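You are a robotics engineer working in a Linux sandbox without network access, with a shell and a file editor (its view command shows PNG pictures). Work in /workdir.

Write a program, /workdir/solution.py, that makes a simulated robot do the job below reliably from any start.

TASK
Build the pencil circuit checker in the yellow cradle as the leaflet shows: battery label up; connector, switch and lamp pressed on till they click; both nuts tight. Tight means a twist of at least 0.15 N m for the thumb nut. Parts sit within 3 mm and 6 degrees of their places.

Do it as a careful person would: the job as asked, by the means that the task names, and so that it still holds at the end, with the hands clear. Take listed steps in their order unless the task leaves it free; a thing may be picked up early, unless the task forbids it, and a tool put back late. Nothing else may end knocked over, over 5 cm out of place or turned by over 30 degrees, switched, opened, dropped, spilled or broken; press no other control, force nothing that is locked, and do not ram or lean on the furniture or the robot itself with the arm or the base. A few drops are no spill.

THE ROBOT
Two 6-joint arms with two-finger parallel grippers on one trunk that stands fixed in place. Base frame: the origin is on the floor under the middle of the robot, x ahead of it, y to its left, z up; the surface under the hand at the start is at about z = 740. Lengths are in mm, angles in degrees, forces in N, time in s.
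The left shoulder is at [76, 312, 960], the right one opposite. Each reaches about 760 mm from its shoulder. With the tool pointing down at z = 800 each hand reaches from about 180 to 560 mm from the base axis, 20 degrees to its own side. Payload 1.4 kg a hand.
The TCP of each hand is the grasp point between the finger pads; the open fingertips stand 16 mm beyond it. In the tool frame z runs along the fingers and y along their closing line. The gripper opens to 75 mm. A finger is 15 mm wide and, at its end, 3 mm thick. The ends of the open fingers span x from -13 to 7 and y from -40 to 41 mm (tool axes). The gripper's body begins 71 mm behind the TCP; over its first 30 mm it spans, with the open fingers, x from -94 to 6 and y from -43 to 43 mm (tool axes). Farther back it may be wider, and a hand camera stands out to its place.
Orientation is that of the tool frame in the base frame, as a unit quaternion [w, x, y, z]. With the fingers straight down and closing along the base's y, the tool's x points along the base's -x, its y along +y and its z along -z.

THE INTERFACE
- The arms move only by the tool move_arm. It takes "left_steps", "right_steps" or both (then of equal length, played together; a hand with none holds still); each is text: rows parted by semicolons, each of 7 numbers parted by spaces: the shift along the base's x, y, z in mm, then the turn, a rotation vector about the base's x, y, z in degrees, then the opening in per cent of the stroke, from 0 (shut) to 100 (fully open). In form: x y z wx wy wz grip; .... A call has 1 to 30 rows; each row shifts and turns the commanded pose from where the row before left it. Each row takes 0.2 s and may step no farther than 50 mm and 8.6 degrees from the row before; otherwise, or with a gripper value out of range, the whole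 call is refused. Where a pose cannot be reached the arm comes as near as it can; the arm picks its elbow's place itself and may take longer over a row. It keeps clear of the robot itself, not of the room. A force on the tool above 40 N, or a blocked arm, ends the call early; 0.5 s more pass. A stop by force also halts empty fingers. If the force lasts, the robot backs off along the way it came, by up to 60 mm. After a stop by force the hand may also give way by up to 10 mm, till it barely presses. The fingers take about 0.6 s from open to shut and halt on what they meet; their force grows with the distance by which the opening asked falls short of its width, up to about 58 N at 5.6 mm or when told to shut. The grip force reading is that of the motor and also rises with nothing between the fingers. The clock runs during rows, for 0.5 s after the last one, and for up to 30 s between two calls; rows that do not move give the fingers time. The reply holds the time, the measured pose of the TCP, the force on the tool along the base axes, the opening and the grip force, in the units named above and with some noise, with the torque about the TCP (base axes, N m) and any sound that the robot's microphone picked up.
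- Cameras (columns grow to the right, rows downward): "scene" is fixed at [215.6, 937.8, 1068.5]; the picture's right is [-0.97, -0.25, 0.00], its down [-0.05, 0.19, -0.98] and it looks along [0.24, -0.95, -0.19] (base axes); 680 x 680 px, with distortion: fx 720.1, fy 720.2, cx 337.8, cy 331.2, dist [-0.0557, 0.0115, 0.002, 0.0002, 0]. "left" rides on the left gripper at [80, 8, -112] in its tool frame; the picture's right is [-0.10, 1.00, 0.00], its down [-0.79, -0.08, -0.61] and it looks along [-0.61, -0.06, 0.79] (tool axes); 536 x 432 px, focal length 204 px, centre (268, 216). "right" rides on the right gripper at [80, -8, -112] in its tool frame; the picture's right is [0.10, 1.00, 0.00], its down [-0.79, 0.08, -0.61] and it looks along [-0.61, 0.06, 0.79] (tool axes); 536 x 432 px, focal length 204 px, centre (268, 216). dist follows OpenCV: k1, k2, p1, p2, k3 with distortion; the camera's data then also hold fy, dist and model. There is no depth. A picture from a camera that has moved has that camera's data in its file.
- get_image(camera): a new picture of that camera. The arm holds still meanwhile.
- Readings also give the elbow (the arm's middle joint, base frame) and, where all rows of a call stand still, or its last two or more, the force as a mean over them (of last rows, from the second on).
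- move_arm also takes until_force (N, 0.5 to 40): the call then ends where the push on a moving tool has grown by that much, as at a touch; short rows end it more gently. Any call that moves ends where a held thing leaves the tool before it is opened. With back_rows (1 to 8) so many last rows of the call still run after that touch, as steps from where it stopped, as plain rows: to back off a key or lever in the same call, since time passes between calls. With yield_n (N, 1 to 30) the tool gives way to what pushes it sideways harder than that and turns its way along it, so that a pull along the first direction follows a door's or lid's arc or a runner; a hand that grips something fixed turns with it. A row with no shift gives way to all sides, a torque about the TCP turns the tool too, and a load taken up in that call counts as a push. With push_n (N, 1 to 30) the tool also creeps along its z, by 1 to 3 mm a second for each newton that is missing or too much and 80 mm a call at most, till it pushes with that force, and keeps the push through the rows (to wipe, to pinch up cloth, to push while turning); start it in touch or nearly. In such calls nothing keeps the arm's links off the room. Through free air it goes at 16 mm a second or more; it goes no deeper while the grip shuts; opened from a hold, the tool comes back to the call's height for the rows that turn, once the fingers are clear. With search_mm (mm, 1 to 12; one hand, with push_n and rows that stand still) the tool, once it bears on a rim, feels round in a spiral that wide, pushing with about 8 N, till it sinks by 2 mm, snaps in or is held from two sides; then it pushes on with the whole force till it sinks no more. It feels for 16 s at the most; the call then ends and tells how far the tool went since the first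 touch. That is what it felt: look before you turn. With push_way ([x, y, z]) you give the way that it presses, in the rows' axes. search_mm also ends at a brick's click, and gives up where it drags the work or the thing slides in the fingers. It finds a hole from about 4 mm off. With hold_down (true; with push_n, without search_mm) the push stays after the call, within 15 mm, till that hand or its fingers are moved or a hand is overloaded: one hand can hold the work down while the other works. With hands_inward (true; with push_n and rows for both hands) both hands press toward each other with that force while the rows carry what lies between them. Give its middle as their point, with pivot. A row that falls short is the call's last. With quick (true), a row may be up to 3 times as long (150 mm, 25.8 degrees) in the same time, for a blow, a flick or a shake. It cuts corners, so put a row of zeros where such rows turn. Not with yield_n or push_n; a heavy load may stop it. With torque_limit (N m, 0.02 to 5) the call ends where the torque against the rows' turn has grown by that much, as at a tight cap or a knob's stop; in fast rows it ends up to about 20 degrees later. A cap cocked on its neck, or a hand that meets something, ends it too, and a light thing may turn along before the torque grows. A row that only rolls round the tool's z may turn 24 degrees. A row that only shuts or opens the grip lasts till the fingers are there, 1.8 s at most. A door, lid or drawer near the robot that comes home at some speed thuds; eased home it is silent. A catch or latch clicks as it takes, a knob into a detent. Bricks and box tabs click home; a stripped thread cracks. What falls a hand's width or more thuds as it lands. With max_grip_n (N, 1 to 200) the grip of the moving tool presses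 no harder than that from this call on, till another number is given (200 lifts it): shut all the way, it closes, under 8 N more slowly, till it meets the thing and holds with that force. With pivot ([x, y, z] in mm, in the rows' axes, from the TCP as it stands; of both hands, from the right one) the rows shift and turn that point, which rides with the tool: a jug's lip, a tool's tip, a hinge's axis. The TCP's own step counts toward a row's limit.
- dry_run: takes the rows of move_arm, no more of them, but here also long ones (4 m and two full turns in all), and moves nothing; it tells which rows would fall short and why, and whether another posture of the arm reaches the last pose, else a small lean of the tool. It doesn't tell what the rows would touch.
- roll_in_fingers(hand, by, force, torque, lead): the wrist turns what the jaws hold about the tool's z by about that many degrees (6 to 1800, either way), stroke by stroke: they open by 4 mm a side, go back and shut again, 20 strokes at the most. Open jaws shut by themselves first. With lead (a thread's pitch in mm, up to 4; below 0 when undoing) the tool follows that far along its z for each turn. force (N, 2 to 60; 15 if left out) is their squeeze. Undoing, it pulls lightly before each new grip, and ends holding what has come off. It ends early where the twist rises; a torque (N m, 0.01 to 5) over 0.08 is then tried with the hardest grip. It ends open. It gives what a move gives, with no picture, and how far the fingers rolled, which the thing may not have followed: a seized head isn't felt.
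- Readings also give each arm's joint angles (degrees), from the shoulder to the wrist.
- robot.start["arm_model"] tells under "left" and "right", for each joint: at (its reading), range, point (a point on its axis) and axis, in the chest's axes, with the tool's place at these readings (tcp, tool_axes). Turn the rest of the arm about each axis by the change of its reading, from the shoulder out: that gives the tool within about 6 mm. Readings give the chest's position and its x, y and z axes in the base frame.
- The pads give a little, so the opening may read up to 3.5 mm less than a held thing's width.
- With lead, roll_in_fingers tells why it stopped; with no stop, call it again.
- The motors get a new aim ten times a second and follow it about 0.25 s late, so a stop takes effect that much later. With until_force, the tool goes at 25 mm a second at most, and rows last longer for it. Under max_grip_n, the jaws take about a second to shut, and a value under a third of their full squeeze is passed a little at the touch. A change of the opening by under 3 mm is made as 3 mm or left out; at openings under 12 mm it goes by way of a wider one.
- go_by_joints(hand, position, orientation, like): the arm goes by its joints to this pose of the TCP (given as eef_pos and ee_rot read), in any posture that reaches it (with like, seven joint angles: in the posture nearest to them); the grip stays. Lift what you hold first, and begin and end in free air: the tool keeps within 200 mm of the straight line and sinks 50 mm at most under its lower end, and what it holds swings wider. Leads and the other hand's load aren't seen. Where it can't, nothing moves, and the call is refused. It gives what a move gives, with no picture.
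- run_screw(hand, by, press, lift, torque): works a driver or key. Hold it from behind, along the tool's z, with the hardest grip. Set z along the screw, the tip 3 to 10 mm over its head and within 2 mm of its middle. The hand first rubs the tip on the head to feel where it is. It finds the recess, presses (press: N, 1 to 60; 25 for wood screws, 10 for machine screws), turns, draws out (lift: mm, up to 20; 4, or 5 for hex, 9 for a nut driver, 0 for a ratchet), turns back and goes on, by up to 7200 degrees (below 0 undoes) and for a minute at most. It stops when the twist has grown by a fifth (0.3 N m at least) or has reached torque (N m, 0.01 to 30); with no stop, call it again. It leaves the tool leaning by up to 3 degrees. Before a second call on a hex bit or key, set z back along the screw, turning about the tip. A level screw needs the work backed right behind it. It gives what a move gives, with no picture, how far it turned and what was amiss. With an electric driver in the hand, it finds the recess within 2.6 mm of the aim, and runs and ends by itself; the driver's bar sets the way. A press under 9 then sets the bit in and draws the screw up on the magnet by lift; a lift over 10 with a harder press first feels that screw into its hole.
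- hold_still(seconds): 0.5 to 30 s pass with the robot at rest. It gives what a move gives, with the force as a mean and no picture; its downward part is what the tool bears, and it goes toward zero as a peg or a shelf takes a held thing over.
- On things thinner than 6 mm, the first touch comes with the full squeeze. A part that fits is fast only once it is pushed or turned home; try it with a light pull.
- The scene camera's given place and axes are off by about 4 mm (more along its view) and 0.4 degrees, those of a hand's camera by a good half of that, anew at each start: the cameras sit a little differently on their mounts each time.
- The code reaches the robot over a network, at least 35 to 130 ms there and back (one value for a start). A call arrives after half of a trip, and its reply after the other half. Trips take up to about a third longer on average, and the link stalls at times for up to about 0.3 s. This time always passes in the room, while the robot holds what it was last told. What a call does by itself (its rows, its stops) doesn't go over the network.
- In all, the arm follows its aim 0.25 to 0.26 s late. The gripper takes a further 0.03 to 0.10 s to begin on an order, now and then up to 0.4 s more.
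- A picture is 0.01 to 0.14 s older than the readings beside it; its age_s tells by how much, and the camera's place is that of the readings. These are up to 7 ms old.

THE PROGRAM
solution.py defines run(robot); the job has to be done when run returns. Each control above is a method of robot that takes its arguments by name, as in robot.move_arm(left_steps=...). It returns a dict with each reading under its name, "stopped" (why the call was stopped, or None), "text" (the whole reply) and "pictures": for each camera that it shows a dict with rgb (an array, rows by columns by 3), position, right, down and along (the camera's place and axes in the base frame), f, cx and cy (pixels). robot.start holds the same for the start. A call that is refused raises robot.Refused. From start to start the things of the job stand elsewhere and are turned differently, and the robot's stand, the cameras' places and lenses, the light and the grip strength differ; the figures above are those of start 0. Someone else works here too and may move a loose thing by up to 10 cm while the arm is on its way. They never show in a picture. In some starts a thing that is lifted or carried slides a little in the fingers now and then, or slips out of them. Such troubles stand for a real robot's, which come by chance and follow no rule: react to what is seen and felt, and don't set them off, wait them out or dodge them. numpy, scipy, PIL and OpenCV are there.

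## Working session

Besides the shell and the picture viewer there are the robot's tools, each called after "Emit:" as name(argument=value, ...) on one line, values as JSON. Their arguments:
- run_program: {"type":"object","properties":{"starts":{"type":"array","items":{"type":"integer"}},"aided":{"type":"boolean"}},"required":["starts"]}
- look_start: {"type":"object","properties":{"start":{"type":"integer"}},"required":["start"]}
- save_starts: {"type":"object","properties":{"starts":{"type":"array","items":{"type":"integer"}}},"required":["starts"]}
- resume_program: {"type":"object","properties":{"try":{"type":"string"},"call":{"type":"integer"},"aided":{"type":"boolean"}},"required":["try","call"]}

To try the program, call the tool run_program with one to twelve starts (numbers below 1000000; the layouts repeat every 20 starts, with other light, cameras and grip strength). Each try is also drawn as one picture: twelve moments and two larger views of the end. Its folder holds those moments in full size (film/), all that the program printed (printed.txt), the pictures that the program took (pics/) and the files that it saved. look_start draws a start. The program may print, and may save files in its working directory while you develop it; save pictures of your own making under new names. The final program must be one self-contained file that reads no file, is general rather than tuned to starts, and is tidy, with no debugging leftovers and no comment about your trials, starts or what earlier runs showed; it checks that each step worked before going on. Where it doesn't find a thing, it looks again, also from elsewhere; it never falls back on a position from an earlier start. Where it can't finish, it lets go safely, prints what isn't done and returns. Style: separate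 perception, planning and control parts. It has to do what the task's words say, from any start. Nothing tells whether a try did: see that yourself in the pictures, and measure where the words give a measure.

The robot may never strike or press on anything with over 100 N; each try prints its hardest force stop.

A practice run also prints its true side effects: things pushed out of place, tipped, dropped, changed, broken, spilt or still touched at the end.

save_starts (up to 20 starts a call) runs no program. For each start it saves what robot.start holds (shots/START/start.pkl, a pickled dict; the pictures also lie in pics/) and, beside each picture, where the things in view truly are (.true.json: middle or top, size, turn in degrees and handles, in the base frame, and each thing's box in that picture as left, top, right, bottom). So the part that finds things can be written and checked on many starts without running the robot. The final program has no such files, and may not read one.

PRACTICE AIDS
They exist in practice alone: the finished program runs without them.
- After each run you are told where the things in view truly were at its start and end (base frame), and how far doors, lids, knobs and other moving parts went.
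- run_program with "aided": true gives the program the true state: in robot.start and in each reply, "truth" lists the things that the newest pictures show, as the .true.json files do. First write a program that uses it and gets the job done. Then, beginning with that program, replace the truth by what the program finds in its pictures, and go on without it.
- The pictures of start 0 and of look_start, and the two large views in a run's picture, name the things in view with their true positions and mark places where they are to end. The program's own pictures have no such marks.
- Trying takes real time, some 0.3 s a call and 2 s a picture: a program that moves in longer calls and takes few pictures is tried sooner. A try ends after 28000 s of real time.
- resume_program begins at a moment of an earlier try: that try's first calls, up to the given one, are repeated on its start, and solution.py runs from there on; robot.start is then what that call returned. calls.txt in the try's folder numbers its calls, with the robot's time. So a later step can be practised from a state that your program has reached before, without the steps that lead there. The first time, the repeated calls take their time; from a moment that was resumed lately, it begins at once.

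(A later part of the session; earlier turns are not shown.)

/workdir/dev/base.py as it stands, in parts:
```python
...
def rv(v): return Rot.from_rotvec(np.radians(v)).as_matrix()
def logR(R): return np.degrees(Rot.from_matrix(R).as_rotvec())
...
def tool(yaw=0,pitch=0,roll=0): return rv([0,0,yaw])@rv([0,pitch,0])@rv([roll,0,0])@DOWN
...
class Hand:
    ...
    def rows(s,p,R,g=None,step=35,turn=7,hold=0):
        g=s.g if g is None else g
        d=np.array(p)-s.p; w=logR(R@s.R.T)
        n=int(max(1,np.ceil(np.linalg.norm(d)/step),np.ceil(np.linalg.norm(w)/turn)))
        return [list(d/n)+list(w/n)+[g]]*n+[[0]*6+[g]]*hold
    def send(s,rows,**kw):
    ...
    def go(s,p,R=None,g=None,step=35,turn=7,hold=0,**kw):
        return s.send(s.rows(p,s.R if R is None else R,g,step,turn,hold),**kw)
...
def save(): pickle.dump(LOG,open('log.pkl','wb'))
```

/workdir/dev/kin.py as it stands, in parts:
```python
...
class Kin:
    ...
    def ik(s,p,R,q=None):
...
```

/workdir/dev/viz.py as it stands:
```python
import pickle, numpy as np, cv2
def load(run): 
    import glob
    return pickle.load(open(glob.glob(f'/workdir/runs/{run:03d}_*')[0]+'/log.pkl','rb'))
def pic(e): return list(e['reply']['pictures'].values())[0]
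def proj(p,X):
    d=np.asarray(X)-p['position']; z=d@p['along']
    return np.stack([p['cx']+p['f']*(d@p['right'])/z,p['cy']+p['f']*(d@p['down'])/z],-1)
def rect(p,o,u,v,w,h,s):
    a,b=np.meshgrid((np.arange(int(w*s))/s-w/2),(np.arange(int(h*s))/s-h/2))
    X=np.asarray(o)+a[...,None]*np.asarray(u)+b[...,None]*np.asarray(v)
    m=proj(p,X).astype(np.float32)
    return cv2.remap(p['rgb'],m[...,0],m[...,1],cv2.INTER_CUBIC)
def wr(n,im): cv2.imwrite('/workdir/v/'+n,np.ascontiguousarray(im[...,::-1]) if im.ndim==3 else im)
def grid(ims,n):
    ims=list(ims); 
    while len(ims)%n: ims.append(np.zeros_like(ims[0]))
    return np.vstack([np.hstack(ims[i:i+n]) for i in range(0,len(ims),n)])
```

View /workdir/v/a.png

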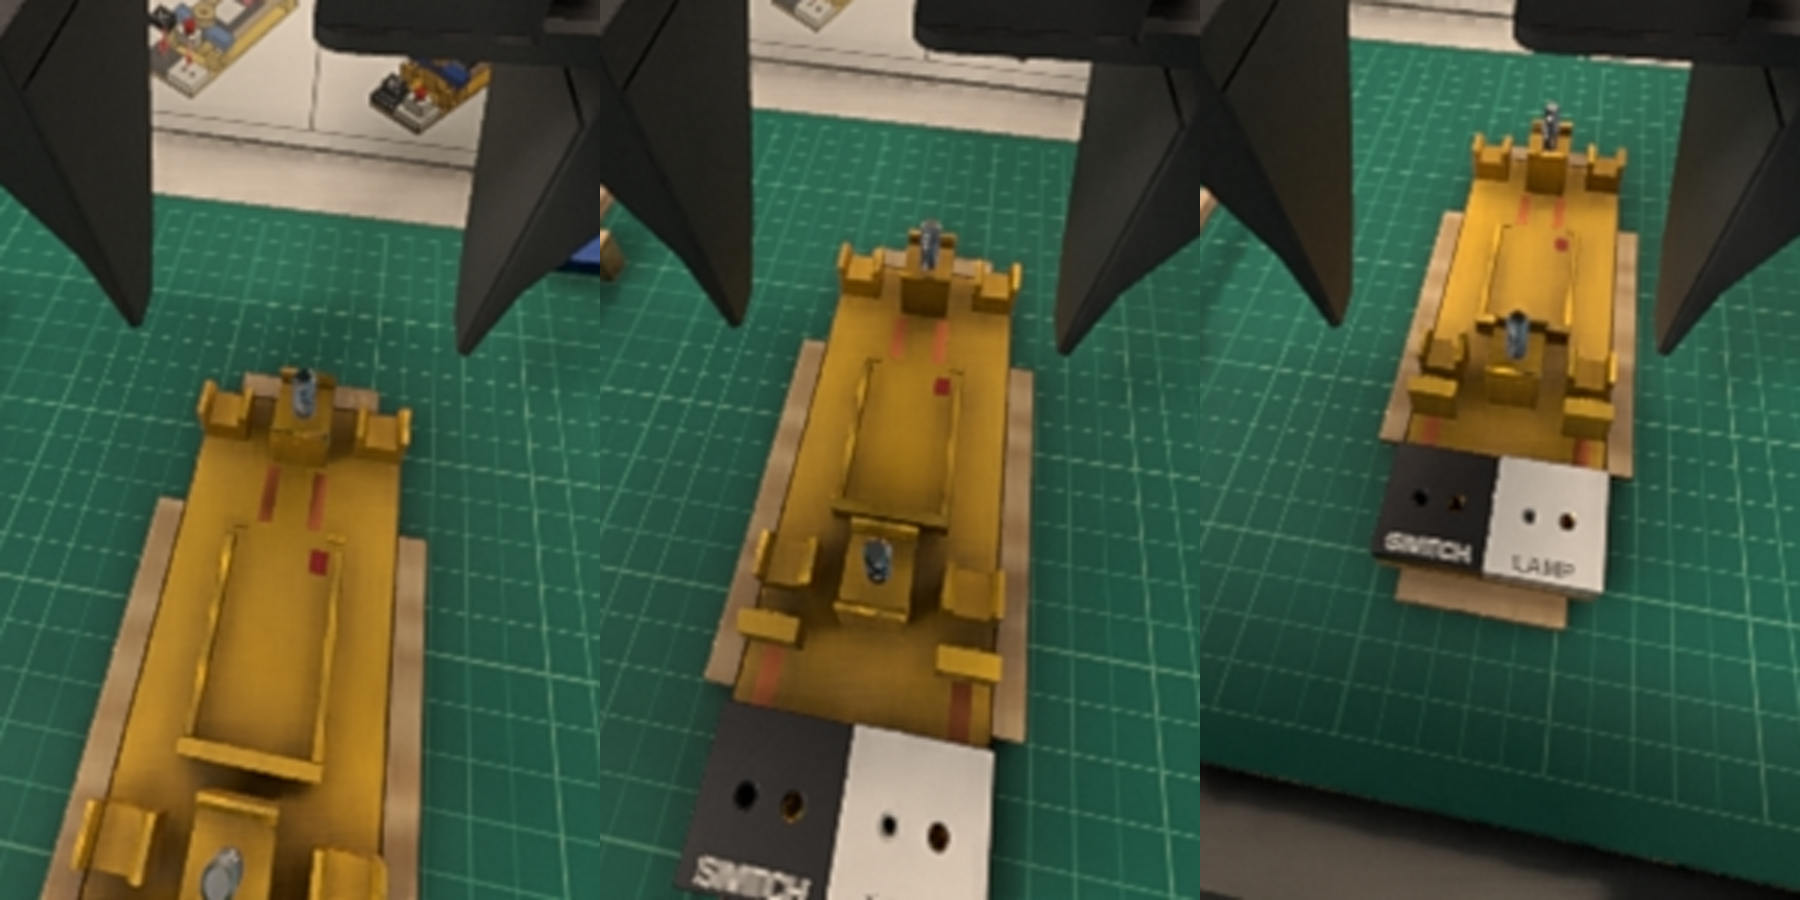

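View /workdir/v/b.png

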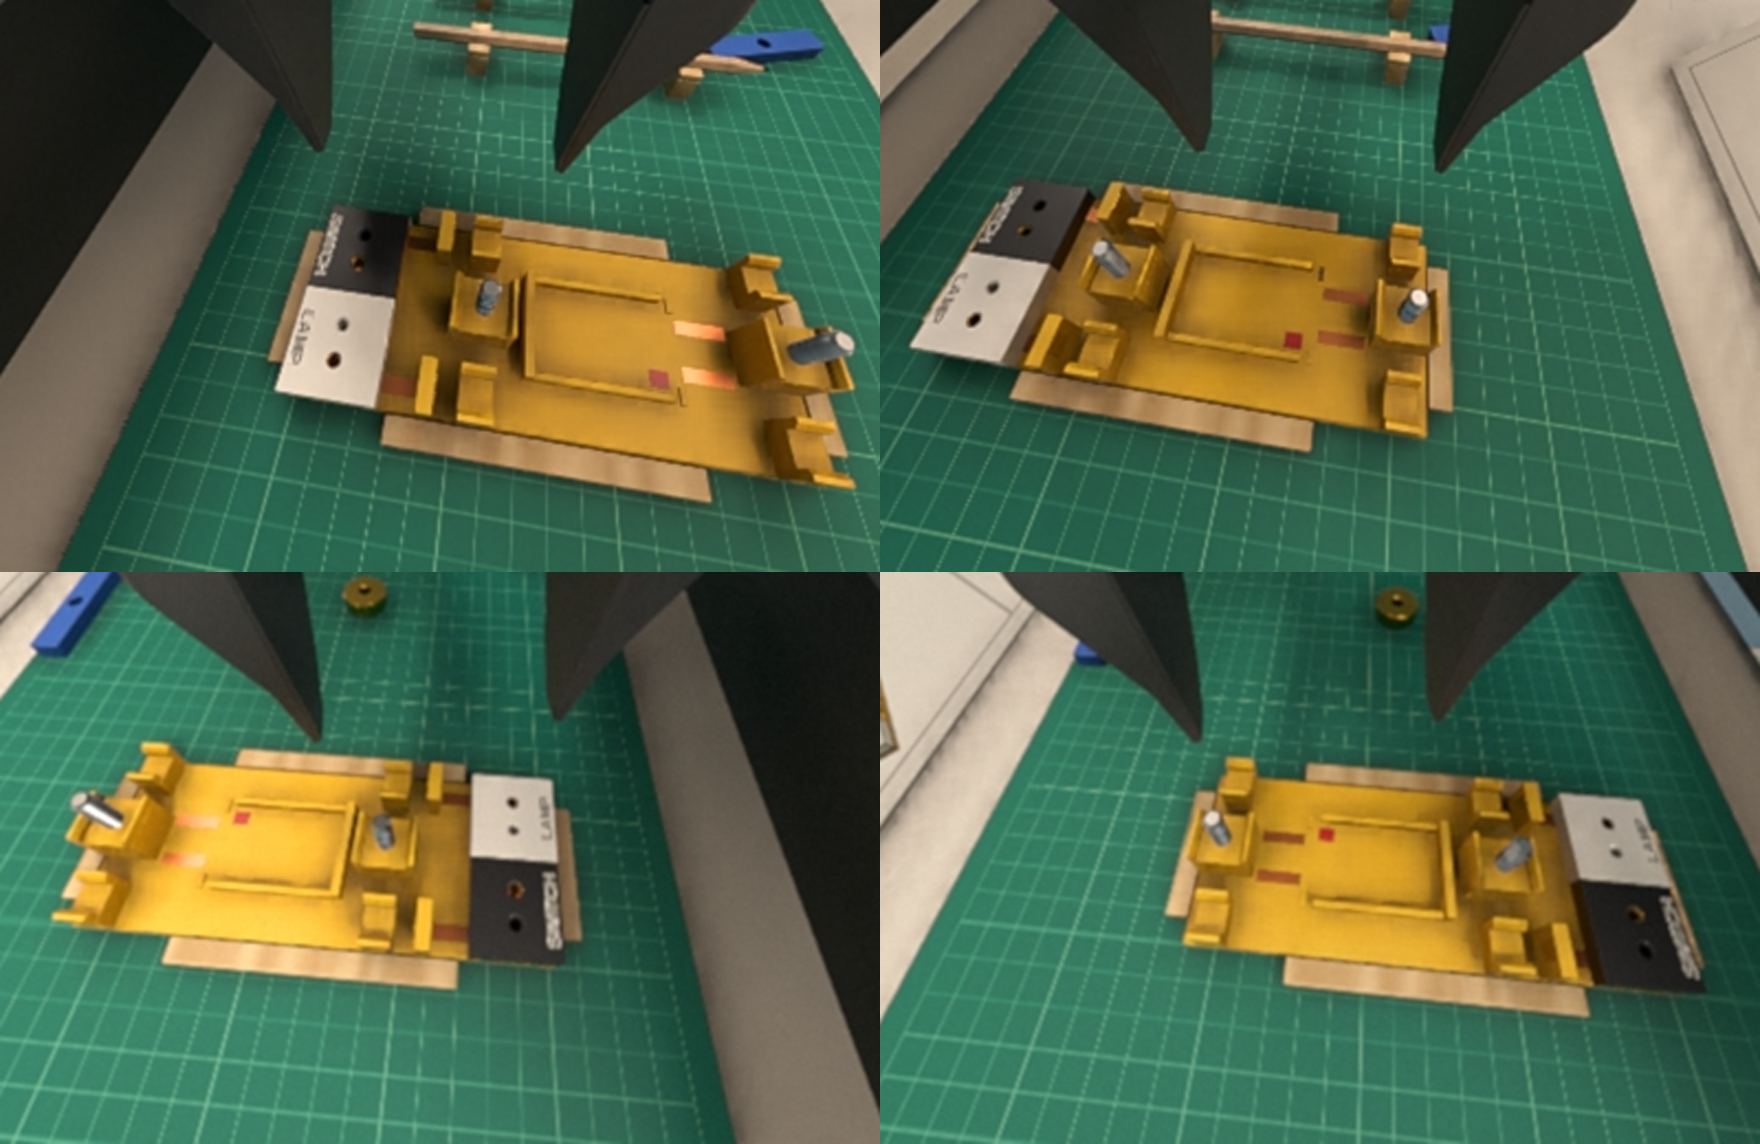

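```bash
cd /workdir && python3 - <<'E'
import sys; sys.path.insert(0,'dev')
from viz import *
L=load(4)
def crop(i,X,w=80,s=5):
    p=pic(L[i]); u=proj(p,X)
    return cv2.resize(cv2.getRectSubPix(p['rgb'],(w,w),(int(u[0])+.5,int(u[1])+.5)),(400,400),interpolation=cv2.INTER_CUBIC)[::-1,::-1]
wr('a.png',grid([crop(27,[236,-265,767]),crop(29,[236,-265,767]),crop(29,[216,-169,765]),crop(27,[216,-169,765]),crop(31,[312,-74,759]),crop(33,[464,-59,756],120),crop(44,[374,310,761],110),crop(46,[275,310,759]),crop(46,[374,310,761]),crop(50,[275,310,759]),crop(52,[275,310,759],110),crop(52,[374,310,761],110)],4))
wr('b.png',np.hstack([pic(L[58])['rgb'],pic(L[60])['rgb']]))
E
```

```text
(no output)
```

View /workdir/v/a.png

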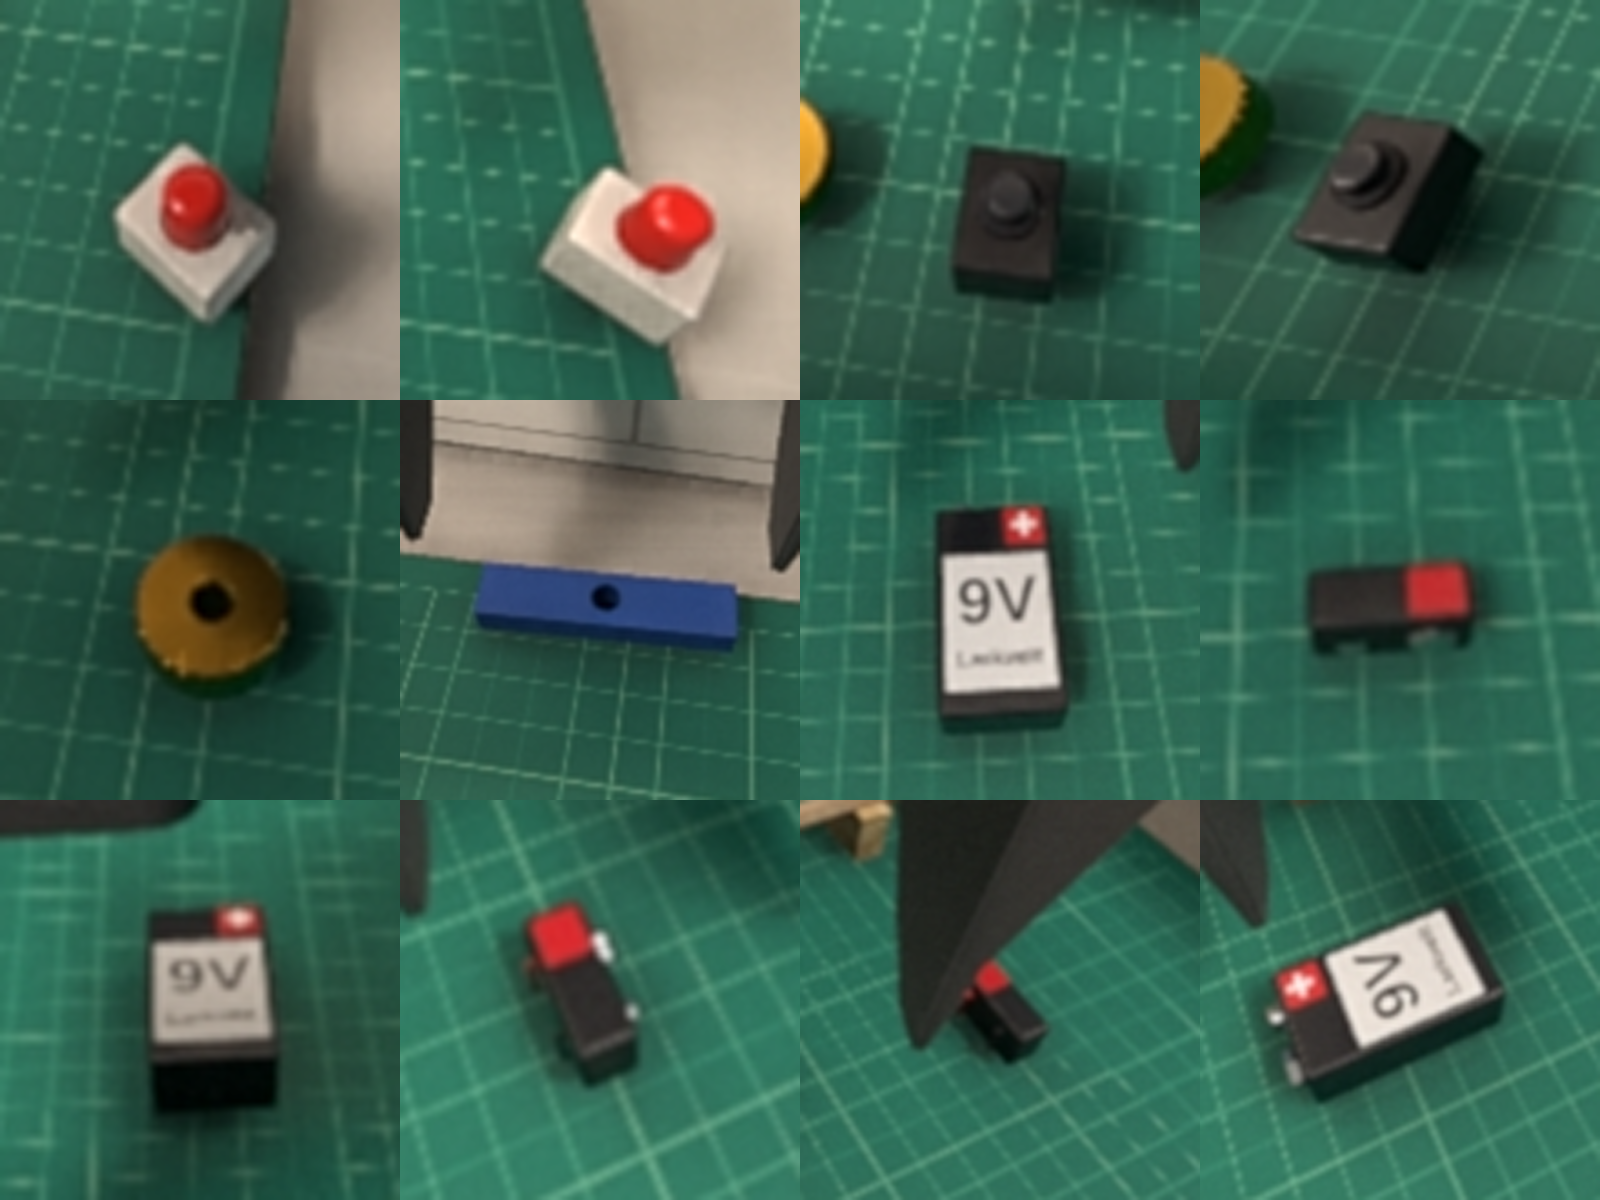

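View /workdir/v/b.png

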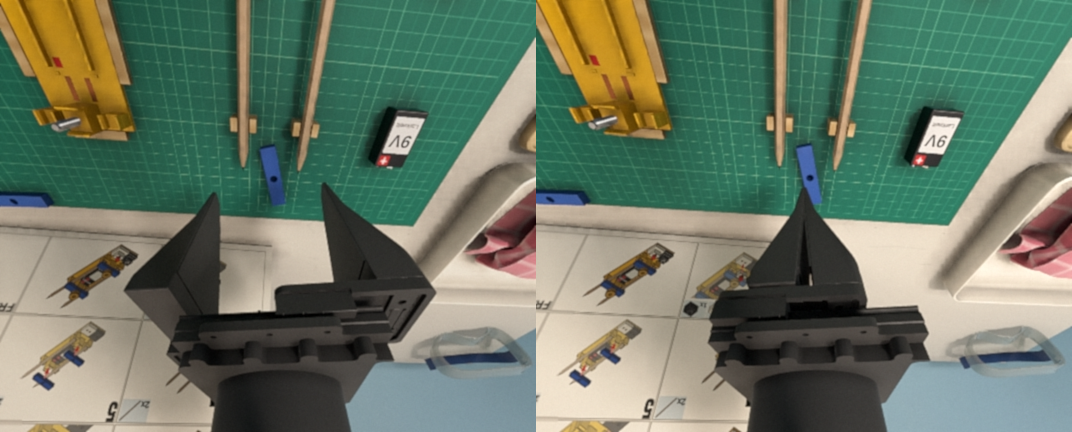

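```bash
cd /workdir && cat > dev/loc0.py <<'E'
import sys; sys.path.insert(0,'dev')
from viz import *; from base import rv,logR
from scipy.spatial.transform import Rotation as Rot
def green_mask(rgb):
    f=cv2.GaussianBlur(rgb.astype(np.float32),(0,0),1.0)
    r,g,b=f[...,0],f[...,1],f[...,2]
    m=((g-r)>0.18*g+3)&(g>b*1.0)
    return m
def ridges(rgb):
    m=green_mask(rgb).astype(np.uint8)
    m=cv2.morphologyEx(m,cv2.MORPH_CLOSE,np.ones((3,3),np.uint8))
    m=cv2.erode(m,np.ones((7,7),np.uint8),borderValue=0,borderType=cv2.BORDER_CONSTANT)>0
    I=np.log(rgb.astype(np.float32)@np.float32([.4,.45,.15])+8)
    I=cv2.GaussianBlur(I,(0,0),0.8)
    gy,gx=np.gradient(I)
    xx=cv2.Sobel(I,-1,2,0)/4; yy=cv2.Sobel(I,-1,0,2)/4; xy=cv2.Sobel(I,-1,1,1)/4
    rt=np.hypot((xx-yy)/2,xy); lam=(xx+yy)/2-rt
    th=0.5*np.arctan2(-2*xy,-(xx-yy)); nx,ny=np.cos(th),np.sin(th)
    t=-(gx*nx+gy*ny)/np.minimum(lam,-1e-6)
    ok=m&(abs(t)<.6)&(lam<-.02)&(2*rt>-.6*lam)
    y,x=np.nonzero(ok)
    return np.c_[x+(t*nx)[ok],y+(t*ny)[ok]],np.c_[nx[ok],ny[ok]],-lam[ok]
def locate(p,R0=None,t0=None,off=0.5,verbose=False,pitch=(10,10)):
    pts,nrm,s=ridges(p['rgb'])
    f=p['f']; d=np.c_[(pts[:,0]+off-p['cx'])/f,(pts[:,1]+off-p['cy'])/f,np.ones(len(pts))]
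    R=Rot.from_matrix(np.c_[p['right'],p['down'],p['along']]).as_matrix() if R0 is None else R0
    t=np.array(p['position'])-[0,0,752] if t0 is None else t0.copy()
    N=np.cross(d,np.c_[-nrm[:,1],nrm[:,0],np.zeros(len(d))]); N/=np.linalg.norm(N,axis=1)[:,None]
    for sc in (.2,.15,.1,.07,.05,.05):
        W=N@R.T; along=(abs(W[:,1])<abs(W[:,0])).astype(int); E=np.eye(3)[along]
        r=(W*E).sum(1); w=np.minimum(s,.1)/(1+(r/sc)**2)**2; J=np.cross(W,E)
        R=Rot.from_rotvec(-np.linalg.solve(J.T@(J*w[:,None]),J.T@(w*r))).as_matrix()@R
    R1=R.copy()
    ax=1-along; i=np.arange(len(d)); P=np.array(pitch)[ax]
    D=d@R.T; sl=D[i,ax]/-D[:,2]; near=np.hypot(D[:,0],D[:,1])<-D[:,2]*.8
    hs=t[2]+np.arange(-25,25,.25)
    Z=[np.exp(2j*np.pi*np.outer(hs,sl[near&(ax==a)])/pitch[a]).sum(1) for a in (0,1)]
    k=np.argmax(abs(Z[0])+abs(Z[1])); t[2]=hs[k]
    for a in (0,1):
        ph=-np.angle(Z[a][k])/2/np.pi*pitch[a]; t[a]+=(ph-t[a]+5)%10-5
    for it,(rad,sc) in enumerate([(.6,1.5),(.8,1.2),(1,1),(1.3,.8),(1.6,.6),(2,.5),(2,.4),(2,.4),(2,.4)]):
        D=d@R.T; lam=t[2]/-D[:,2]; X=t+D*lam[:,None]; r=(X[i,ax]+P/2)%P-P/2
        E=np.eye(3)[ax]; G=E.copy(); G[:,2]=D[i,ax]/-D[:,2]
        mmpx=lam*np.linalg.norm((G@R)[:,:2],axis=1)/f
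        J=np.c_[G,np.cross(D*lam[:,None],G)]/mmpx[:,None]; r=r/mmpx
        w=(np.hypot(D[:,0],D[:,1])<-D[:,2]*rad)*(mmpx<2.5)/(1+(r/sc)**2)**2
        H=J.T@(J*w[:,None]); dx=-np.linalg.solve(H,J.T@(w*r)); t+=dx[:3]; R=Rot.from_rotvec(dx[3:]).as_matrix()@R
    good=(w>.3)
    if verbose: print(len(pts),'inl %.2f rms %.2f'%(good.sum()/(w>0).sum(),np.sqrt(np.mean(r[good]**2))),'vp err',logR(R@R1.T).round(2),'sd',(.25*np.sqrt(np.diag(np.linalg.inv(H))))[:3].round(3),end=' ')
    return R,t,dict(X=X,ax=ax,s=s,good=good,r=r,pts=pts,nrm=nrm,mmpx=mmpx)
def posed(p,R,t,off=.5):
    return dict(p,position=t,right=R[:,0],down=R[:,1],along=R[:,2],cx=p['cx']-off,cy=p['cy']-off)
if __name__=='__main__':
    L=load(4)
    for i in (15,17,19,21,23,25,27,29,31,33,44,46,48,50,52,54,56,58,60):
        p=pic(L[i]); t0=p['position']-[325,55,752]
        R,t,e=locate(p,t0=t0,verbose=True)
        R0=np.c_[p['right'],p['down'],p['along']]
        ph=[]
        for a in (0,1):
            m=e['good']&(e['ax']==a); k=np.round(e['X'][m,a]/10).astype(int)%5
            ph.append(int(np.argmax([e['s'][m][k==j].sum() for j in range(5)])))
        print(i,(t-t0).round(1),logR(R@R0.T).round(2),ph)
E
python3 dev/loc0.py
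```

```text
12778 inl 0.12 rms 0.21 vp err [-0.2  -1.77  0.27] sd [0.067 0.032 0.026] 15 [-3.7 -0.9 17.7] [9.95 2.83 1.48] [4, 1]
14120 inl 0.13 rms 0.20 vp err [ 0.51 -1.47  0.11] sd [0.051 0.032 0.023] 17 [-2.8 -5.5 21.5] [9.18 2.98 1.23] [0, 4]
14931 inl 0.12 rms 0.21 vp err [-0.37 -1.4   0.53] sd [0.051 0.029 0.028] 19 [-4.8  0.1 15.7] [9.81 3.25 1.96] [4, 1]
8105 inl 0.12 rms 0.21 vp err [0.43 0.42 0.4 ] sd [0.058 0.062 0.031] 21 [ 3.6 -0.5 15.2] [-7.82  3.67  1.18] [4, 2]
8613 inl 0.15 rms 0.21 vp err [2.57 1.34 0.32] sd [0.056 0.056 0.026] 23 [  2.4 -13.2   6.6] [-5.05  2.76  1.72] [4, 1]
11146 inl 0.78 rms 0.19 vp err [-0.91  7.07 -1.09] sd [0.022 0.013 0.008] 25 [24.9  0.9 -1.6] [ 0.8  -0.7   2.78] [3, 2]
7688 inl 0.28 rms 0.20 vp err [-1.34  1.32  3.39] sd [0.055 0.037 0.064] 27 [ 7.6 -2.7 -6.4] [3.43 0.5  3.24] [3, 4]
9016 inl 0.15 rms 0.20 vp err [-0.9   0.06  0.28] sd [0.06  0.057 0.049] 29 [2.3 4.5 8.3] [5.5  1.86 1.18] [1, 0]
13788 inl 0.11 rms 0.20 vp err [ 0.59 -1.8  -0.17] sd [0.048 0.029 0.023] 31 [-3.5  1.1 17.9] [7.95 3.34 0.83] [0, 1]
9895 inl 0.12 rms 0.19 vp err [-0.17 -3.31 -0.07] sd [0.1   0.041 0.024] 33 [-9.2 -3.  23.8] [9.48 1.44 1.22] [3, 1]
7918 inl 0.79 rms 0.18 vp err [ 2.69 -4.98 -0.99] sd [0.026 0.019 0.014] 44 [-16.5 -12.5   0.3] [-0.41  0.7   2.31] [3, 2]
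9583 inl 0.80 rms 0.19 vp err [ 2.58 -4.61 -0.96] sd [0.017 0.017 0.012] 46 [-16.5  -3.2  -0.3] [-0.43  0.64  2.12] [3, 3]
9209 inl 0.76 rms 0.18 vp err [-6.8  -0.81 -0.83] sd [0.016 0.017 0.01 ] 48 [-2.7 22.6 -2.9] [-0.48  1.02  2.33] [0, 0]
8780 inl 0.78 rms 0.17 vp err [-4.29 -2.39 -1.79] sd [0.018 0.015 0.012] 50 [-2.3 14.  -3.8] [-0.53  1.1   2.1 ] [0, 4]
6369 inl 0.80 rms 0.17 vp err [ 1.06 -0.48 -2.26] sd [0.026 0.025 0.016] 52 [-2.4 -6.3 -3.7] [-0.63  1.16  2.1 ] [0, 2]
8607 inl 0.20 rms 0.21 vp err [-3.13 -0.21  0.25] sd [0.049 0.043 0.028] 54 [0.1 5.4 2.5] [ 3.09 -2.    1.76] [1, 2]
9212 inl 0.19 rms 0.19 vp err [-0.05  0.94  0.73] sd [0.044 0.05  0.02 ] 56 [ 0.8 -0.  -6.9] [ 8.2  -1.29  1.97] [1, 3]
9488 inl 0.16 rms 0.21 vp err [ 1.09 -1.78  0.33] sd [0.08  0.043 0.024] 58 [-10.4  -7.5  13.4] [5.39 4.79 0.79] [0, 4]
9546 inl 0.16 rms 0.20 vp err [ 0.79 -1.78  0.55] sd [0.078 0.04  0.025] 60 [-2.1  1.6 12.4] [5.47 4.35 1.08] [3, 0]
```

```bash
cd /workdir && python3 - <<'E'
s=open('dev/loc0.py').read()
a=s.index("    for sc in (.2,"); b=s.index("    for it,(rad,sc)")
s=s[:a]+'''    W=N@R.T; ax=(abs(W[:,1])>abs(W[:,0])).astype(int); i=np.arange(len(d)); P=np.array(pitch)[ax]
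    D=d@R.T; X=D[:,:2]/np.maximum(-D[:,2:],.05)*t[2]; rr=np.hypot(*X.T); c0=np.median(X[rr<=np.quantile(rr,.6)],0)
    dist=np.hypot(*(X-c0).T); near=np.argsort(dist)[:2500:3]; best=(0,)
    hs=t[2]*(1+np.arange(-.12,.121,.02)); ys=np.radians(np.arange(-8,8.1,1.))
    for a in (-5,-2.5,0,2.5,5):
        for b in (-5,-2.5,0,2.5,5):
            Rk=rv([a,b,0])@R; D=d[near]@Rk.T; S=D[:,:2]/-D[:,2:]; Z=[]
            for k,e in enumerate((np.c_[np.cos(ys),-np.sin(ys)],np.c_[np.sin(ys),np.cos(ys)])):
                ph=(hs[:,None,None]*(e@S[ax[near]==k].T)[None]*(2*np.pi/pitch[k])).astype(np.float32)
                Z.append(np.cos(ph).sum(-1)+1j*np.sin(ph).sum(-1))
            sc=abs(Z[0])+abs(Z[1]); j=np.unravel_index(sc.argmax(),sc.shape)
            if sc[j]>best[0]: best=(sc[j],rv([0,0,np.degrees(ys[j[1]])])@Rk,hs[j[0]],[Z[0][j],Z[1][j]])
    _,R,t[2],Z=best; R1=R.copy()
    for a in (0,1):
        ph=-np.angle(Z[a])/2/np.pi*pitch[a]; t[a]+=(ph-t[a]+5)%10-5
    r0=dist[near].max()
'''+s[b:]
s=s.replace("[(.6,1.5),(.8,1.2),(1,1),(1.3,.8),(1.6,.6),(2,.5),(2,.4),(2,.4),(2,.4)]","[(1,3),(1,1.5),(1.4,1.5),(2,1),(3,.8),(5,.6),(9,.5),(9,.4),(9,.4),(9,.4)]").replace("(np.hypot(D[:,0],D[:,1])<-D[:,2]*rad)","(dist<r0*rad)")
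open('dev/loc0.py','w').write(s)
E
time python3 dev/loc0.py
```

```text
12778 inl 0.72 rms 0.18 vp err [0.39 0.94 0.06] sd [0.02  0.013 0.009] 15 [-1.9 -2.  -4.6] [ 0.48 -1.57  3.05] [0, 3]
14120 inl 0.73 rms 0.19 vp err [0.39 1.01 0.05] sd [0.014 0.011 0.008] 17 [ 7.8 -1.7 -5.6] [ 0.48 -1.5   3.04] [1, 3]
14931 inl 0.71 rms 0.19 vp err [ 0.59 -1.43  0.04] sd [0.015 0.012 0.01 ] 19 [-2.5 -1.2 -5.6] [ 0.56 -1.45  3.04] [0, 3]
8105 inl 0.76 rms 0.17 vp err [-1.55 -1.15 -0.21] sd [0.018 0.018 0.011] 21 [-7.7  6.7 -5.6] [ 0.92 -1.04  2.81] [4, 0]
8613 inl 0.73 rms 0.17 vp err [-1.59 -1.29 -0.17] sd [0.019 0.02  0.008] 23 [-7.8  6.2 -4.7] [ 0.88 -1.18  2.85] [4, 3]
11146 inl 0.78 rms 0.19 vp err [ 0.82 -0.67 -0.22] sd [0.021 0.013 0.008] 25 [-5.1  0.9 -1.6] [ 0.8  -0.69  2.78] [0, 2]
7688 inl 0.72 rms 0.19 vp err [ 0.12  0.33 -0.04] sd [0.028 0.021 0.031] 27 [-1.3 -3.4 -3. ] [ 0.2  -2.17  2.95] [0, 3]
9016 inl 0.67 rms 0.19 vp err [ 0.55  0.46 -0.03] sd [0.024 0.022 0.02 ] 29 [-1.6 -2.6 -3.2] [ 0.63 -2.05  2.96] [0, 3]
13788 inl 0.72 rms 0.18 vp err [ 0.65 -1.82 -0.12] sd [0.013 0.009 0.008] 31 [-1.  -2.9 -3.6] [ 0.6  -1.84  2.88] [0, 3]
9895 inl 0.76 rms 0.18 vp err [ 0.51 -1.81 -0.01] sd [0.035 0.013 0.009] 33 [-1.7 -3.5 -4.1] [ 0.46 -1.82  2.99] [0, 3]
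7918 inl 0.79 rms 0.18 vp err [-0.42  0.69  0.31] sd [0.026 0.019 0.014] 44 [ 3.5 -2.5  0.3] [-0.41  0.7   2.31] [0, 3]
9583 inl 0.80 rms 0.19 vp err [-0.43  0.64  0.12] sd [0.016 0.015 0.011] 46 [ 3.6 -3.2 -0.3] [-0.42  0.65  2.12] [0, 3]
9209 inl 0.76 rms 0.18 vp err [-0.4  -1.48  0.34] sd [0.016 0.017 0.01 ] 48 [-2.7  2.6 -2.9] [-0.48  1.02  2.33] [0, 3]
8780 inl 0.79 rms 0.17 vp err [-0.46 -1.41  0.12] sd [0.018 0.013 0.011] 50 [-2.3  4.  -3.8] [-0.53  1.1   2.1 ] [0, 3]
6369 inl 0.80 rms 0.17 vp err [-0.65  1.15  0.1 ] sd [0.026 0.025 0.016] 52 [ 7.6  3.7 -3.7] [-0.63  1.16  2.1 ] [1, 3]
8607 inl 0.74 rms 0.17 vp err [-1.71  0.65  0.2 ] sd [0.019 0.02  0.012] 54 [-2.   3.6 -2.1] [0.8  0.73 2.19] [0, 2]
9212 inl 0.77 rms 0.17 vp err [0.59 0.89 0.28] sd [0.019 0.017 0.008] 56 [ 7.4 -6.3 -2.3] [0.6  0.88 2.28] [1, 2]
9488 inl 0.77 rms 0.18 vp err [ 0.16 -1.58  0.18] sd [0.03  0.017 0.009] 58 [-5.8 -2.1 -0.4] [0.09 0.92 2.18] [4, 3]
9546 inl 0.79 rms 0.19 vp err [0.06 0.88 0.27] sd [0.03  0.017 0.01 ] 60 [ 4.1 -2.   0. ] [0.07 0.88 2.27] [0, 3]
real	0m1.737s
user	0m1.627s
sys	0m0.239s
```

```bash
cd /workdir && cat dev/base.py dev/kin.py > solution.py; cat >> solution.py <<'E'
def views(c):
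    # camera place, yaw, pitch
    return [(c+[-95,0,75],0,-35),(c+[-125,0,50],0,-60),(c+[-65,-50,70],70,-40),(c+[-30,-75,45],80,-65),(c+[45,-75,45],80,-65),(c+[20,-40,85],70,-35),(c+[70,-40,85],70,-35),(c+[-30,0,90],0,-30),(c+[30,0,90],0,-30)]
def run(robot):
    h=Hand(robot,'right'); l=Hand(robot,'left'); k=Kin(robot.start,'right')
    T={t['name']:np.array(t['centre']) for t in robot.start['truth']}
    def cam(c,yaw,pitch):
        R=tool(yaw,pitch); p=c-R@[80,-8,-112]
        q,e=k.ik(p,R,np.array(h.last['right_joint angles'])[k.idx])
        if e>1: print('unreachable',c,yaw,pitch,q); return
        z=max(h.p[2],p[2])+40
        h.send(h.rows([*h.p[:2],z],h.R)); h.go([*p[:2],z],R); h.go(p,R,hold=1); h.pic()
    try:
        l.go([250,450,1000],tool())
        c=T['checker cradle']*[1,1,0]+[0,0,752]
        for v in views(c): cam(*v)
        for n,yaws in (('plug-in lamp',(-20,40)),('plug-in switch',(-20,30))):
            c=T[n]*[1,1,0]+[0,0,752]
            for yaw in yaws: cam(c+rv([0,0,yaw])@[-62,0,33],yaw,-66)
        h.go([400,-150,950],tool(0))
        l.go([400,10,900],tool(-80,-50))
        h.go([400,-50,930],tool(0)); l.pic(); h.pic()
        h.go([400,-50,930],tool(0),g=0,hold=4); l.pic(); h.pic()
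        h.go([400,-80,930],tool(-70),g=0); l.pic(); h.pic()
        h.go([400,-80,930],tool(-70),g=35,hold=4); l.pic(); h.pic()
        l.go([250,450,1000],tool())
        h.go([400,-120,800],tool(0)); h.pic()
        for d in ([1,0,0],[0,1,0],[0,0,1]):
            for s in (1,1,1,1,-1,-1,-1,-1,-1,-1):
                h.go(h.p+np.array(d)*s); h.pic()
    finally: save()
E
python3 - <<'E'
import sys; sys.path.insert(0,'.')
from solution import *
d=pickle.load(open('shots/11/start.pkl','rb')); k=Kin(d,'right')
for c,yaw,pitch in views(np.array([403,-45,752.]))+[(np.array([538,-338,752])+rv([0,0,y])@[-62,0,33],y,-66) for y in (-20,40)]+[(np.array([459,-304,752])+rv([0,0,y])@[-62,0,33],y,-66) for y in (-20,30)]:
    R=tool(yaw,pitch); p=c-R@[80,-8,-112]; q,e=k.ik(p,R); print(p.round(),q.round(),round(e))
print(Kin(d,'left').ik(np.array([400,10,900]),tool(-80,-50)))
E
```

```text
[438. -37. 781.] [ 40.  38. 105.   8. 111.  34.] 0
[415. -37. 815.] [ 48.  29. 129. -27. 130.  29.] 0
[376.  33. 788.] [ 42.  34. 114.  -5.  73. -22.] 0
[389.  15. 822.] [ 31.  31. 129. -35.  47. -26.] 0
[464.  15. 822.] [ 26.  40. 110. -22.  43. -30.] 0
[460.  40. 791.] [ 37.  48.  85.  17.  72. -28.] 0
[510.  40. 791.] [ 33.  57.  67.  27.  70. -31.] 0
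[498. -37. 785.] [ 34.  48.  83.  23. 106.  30.] 0
[558. -37. 785.] [ 30.  60.  60.  33. 105.  27.] 0
[ 609. -355.  813.] [ -1.  44. 112. -41. 107.   8.] 0
[ 589. -285.  813.] [-10.  44. 108. -28.  46. -25.] 0
[ 530. -321.  813.] [  4.  34. 134. -52. 112.  10.] 0
[ 518. -261.  813.] [ -5.  33. 134. -49.  59. -16.] 0
(array([ 30.81392225,  18.55371737, 111.43743124,  12.09747375,
        54.56471311, -36.6671266 ]), np.float64(0.0019515393176207528))
```

Emit:
run_program(starts=[11], aided=true)

```text
start 11: the program ran to its end; ended at 101 s after 130 calls; force stops 0; side effects: none; picture: runs/005_start11/film.png
truly, at the start (base frame, mm): kit battery middle [474.0, 210.0, 761.0], turned -90.0 degrees; probe pencil middle [423.0, 130.0, 769.0], turned -5.0 degrees; probe pencil middle [423.0, 80.0, 769.0], turned -5.0 degrees; clamp bar middle [511.0, -158.0, 756.0], turned -148.0 degrees; clamp bar middle [505.0, 98.0, 756.0], turned 96.0 degrees; battery connector middle [375.0, 210.0, 759.0], turned -90.0 degrees; thumb nut middle [533.0, 17.0, 759.0], turned -127.0 degrees; thumb nut middle [317.0, -199.0, 759.0], turned -124.0 degrees; plug-in switch middle [459.0, -304.0, 765.0], turned -112.0 degrees; plug-in lamp middle [538.0, -338.0, 767.0], turned 75.0 degrees; checker cradle middle [403.0, -45.0, 773.0], turned -90.0 degrees; green work board middle [425.0, -45.0, 755.0], turned -90.0 degrees; circuit checker leaflet middle [707.0, -55.0, 873.0], turned -89.0 degrees
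truly, at the end (base frame, mm): kit battery middle [474.0, 210.0, 761.0], turned -90.0 degrees; probe pencil middle [423.0, 130.0, 769.0], turned -5.0 degrees; probe pencil middle [423.0, 80.0, 769.0], turned -5.0 degrees; clamp bar middle [511.0, -158.0, 756.0], turned -148.0 degrees; clamp bar middle [505.0, 98.0, 756.0], turned 96.0 degrees; battery connector middle [375.0, 210.0, 759.0], turned -90.0 degrees; thumb nut middle [533.0, 17.0, 759.0], turned -127.0 degrees; thumb nut middle [317.0, -199.0, 759.0], turned -123.0 degrees; plug-in switch middle [461.0, -305.0, 765.0], turned -112.0 degrees; plug-in lamp middle [538.0, -338.0, 767.0], turned 75.0 degrees; checker cradle middle [404.0, -45.0, 773.0], turned -90.0 degrees; green work board middle [425.0, -45.0, 755.0], turned -90.0 degrees; grey school sock middle [312.0, 514.0, 748.0], its own corners (two of the hem, then the upper outer ends) [[347.0, 655.0, 749.0], [246.0, 520.0, 749.0], [322.0, 362.0, 750.0], [371.0, 390.0, 751.0]], the middle of its top edge [317.0, 542.0, 745.0], 100% lying open; sock tray middle [350.0, 513.0, 746.0], turned -90.0 degrees; grey school sock middle [396.0, 514.0, 748.0], its own corners (two of the hem, then the upper outer ends) [[431.0, 655.0, 749.0], [330.0, 520.0, 749.0], [406.0, 362.0, 750.0], [455.0, 390.0, 751.0]], the middle of its top edge [401.0, 542.0, 745.0], 100% lying open; circuit checker leaflet middle [707.0, -55.0, 873.0], turned -89.0 degrees
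r [-0.6  0.7 -0.9] [-0.2  0.3  0.1] F [1.8, 0.1, -0.4] w 26.0 None [] 0.8s
pic 91 0.7s
right t=86.2 cmd [ 398. -118.  800.] err [ 0.   1.2 -0.3] [-0.1  0.3  0.2] F [0.1, -0.8, -0.4] w 26.0 None [] 0.9s
pic 93 0.8s
right t=87.0 cmd [ 398. -117.  800.] err [-0.1  0.7 -0.3] [-0.1  0.3  0.3] F [-1.8, -0.6, -0.5] w 26.0 None [] 0.8s
pic 95 0.8s
right t=87.8 cmd [ 398. -116.  800.] err [-0.2  1.2  0. ] [-0.1  0.2  0.3] F [-0.7, -0.3, -0.7] w 26.0 None [] 0.7s
pic 97 0.7s
right t=88.6 cmd [ 398. -117.  800.] err [-0.3  1.8 -0.2] [-0.1  0.2  0.3] F [0.1, 1.0, 0.6] w 26.0 None [] 0.8s
pic 99 0.7s
right t=89.4 cmd [ 398. -118.  800.] err [-0.9  1.4 -0.8] [-0.1  0.2  0.2] F [1.7, -0.1, 0.1] w 26.0 None [] 0.8s
pic 101 0.7s
right t=90.2 cmd [ 398. -119.  800.] err [-0.3  1.6 -0.5] [-0.1  0.3  0.1] F [0.3, 0.2, 0.2] w 26.0 None [] 0.8s
pic 103 1.2s
right t=91.0 cmd [ 398. -120.  800.] err [ 0.1  2.1 -0.9] [-0.1  0.3 -0. ] F [-0.4, 0.1, 0.1] w 26.0 None [] 0.6s
pic 105 0.7s
right t=91.9 cmd [ 398. -121.  800.] err [-1.  2. -1.] [-0.2  0.3 -0.1] F [1.8, 0.9, -0.4] w 26.0 None [] 0.8s
pic 107 0.7s
right t=92.7 cmd [ 398. -122.  800.] err [-0.9  2.  -1. ] [-0.2  0.5 -0.2] F [1.0, 0.3, 0.1] w 26.0 None [] 0.8s
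pic 109 0.7s
right t=93.5 cmd [ 398. -122.  801.] err [-0.6  1.6 -1. ] [-0.2  0.3 -0.2] F [1.2, 0.8, -0.5] w 26.0 None [] 0.7s
pic 111 0.8s
right t=94.3 cmd [ 398. -122.  802.] err [-0.6  1.8 -1.5] [-0.1  0.3 -0.2] F [1.0, -0.2, -0.4] w 26.0 None [] 0.9s
pic 113 0.7s
right t=95.1 cmd [ 398. -122.  803.] err [-0.4  1.4 -2.2] [-0.1  0.3 -0.2] F [-1.1, -0.2, -0.6] w 26.0 None [] 0.8s
pic 115 0.7s
right t=95.9 cmd [ 398. -122.  804.] err [ 0.   1.9 -1.6] [-0.   0.1 -0.1] F [1.2, 1.4, 0.9] w 26.0 None [] 0.7s
pic 117 1.1s
right t=96.7 cmd [ 398. -122.  803.] err [ 0.   1.9 -0.6] [-0.   0.1 -0.1] F [1.9, 0.5, -0.1] w 26.0 None [] 0.7s
pic 119 0.7s
right t=97.5 cmd [ 398. -122.  802.] err [-0.9  1.7 -0.2] [-0.1  0.2 -0.1] F [0.7, 1.1, -0.7] w 26.0 None [] 0.7s
pic 121 0.7s
right t=98.4 cmd [ 398. -122.  801.] err [-0.6  1.9  0.4] [-0.1  0.2 -0.1] F [0.0, 0.1, -0.7] w 26.0 None [] 0.7s
pic 123 0.7s
right t=99.2 cmd [ 398. -122.  800.] err [-1.1  1.6  1.2] [-0.1  0.2 -0.1] F [0.4, 0.8, -1.1] w 26.0 None [] 0.7s
pic 125 0.7s
right t=100.0 cmd [ 398. -122.  799.] err [-1.1  1.6  2.1] [-0.1  0.2 -0.1] F [-1.3, -1.4, 0.8] w 26.0 None [] 1.0s
pic 127 0.7s
right t=100.8 cmd [ 398. -122.  798.] err [-0.7  2.   1.9] [-0.1  0.2 -0.1] F [-1.7, 0.7, 0.1] w 26.0 None [] 0.9s
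pic 129 0.7s
```

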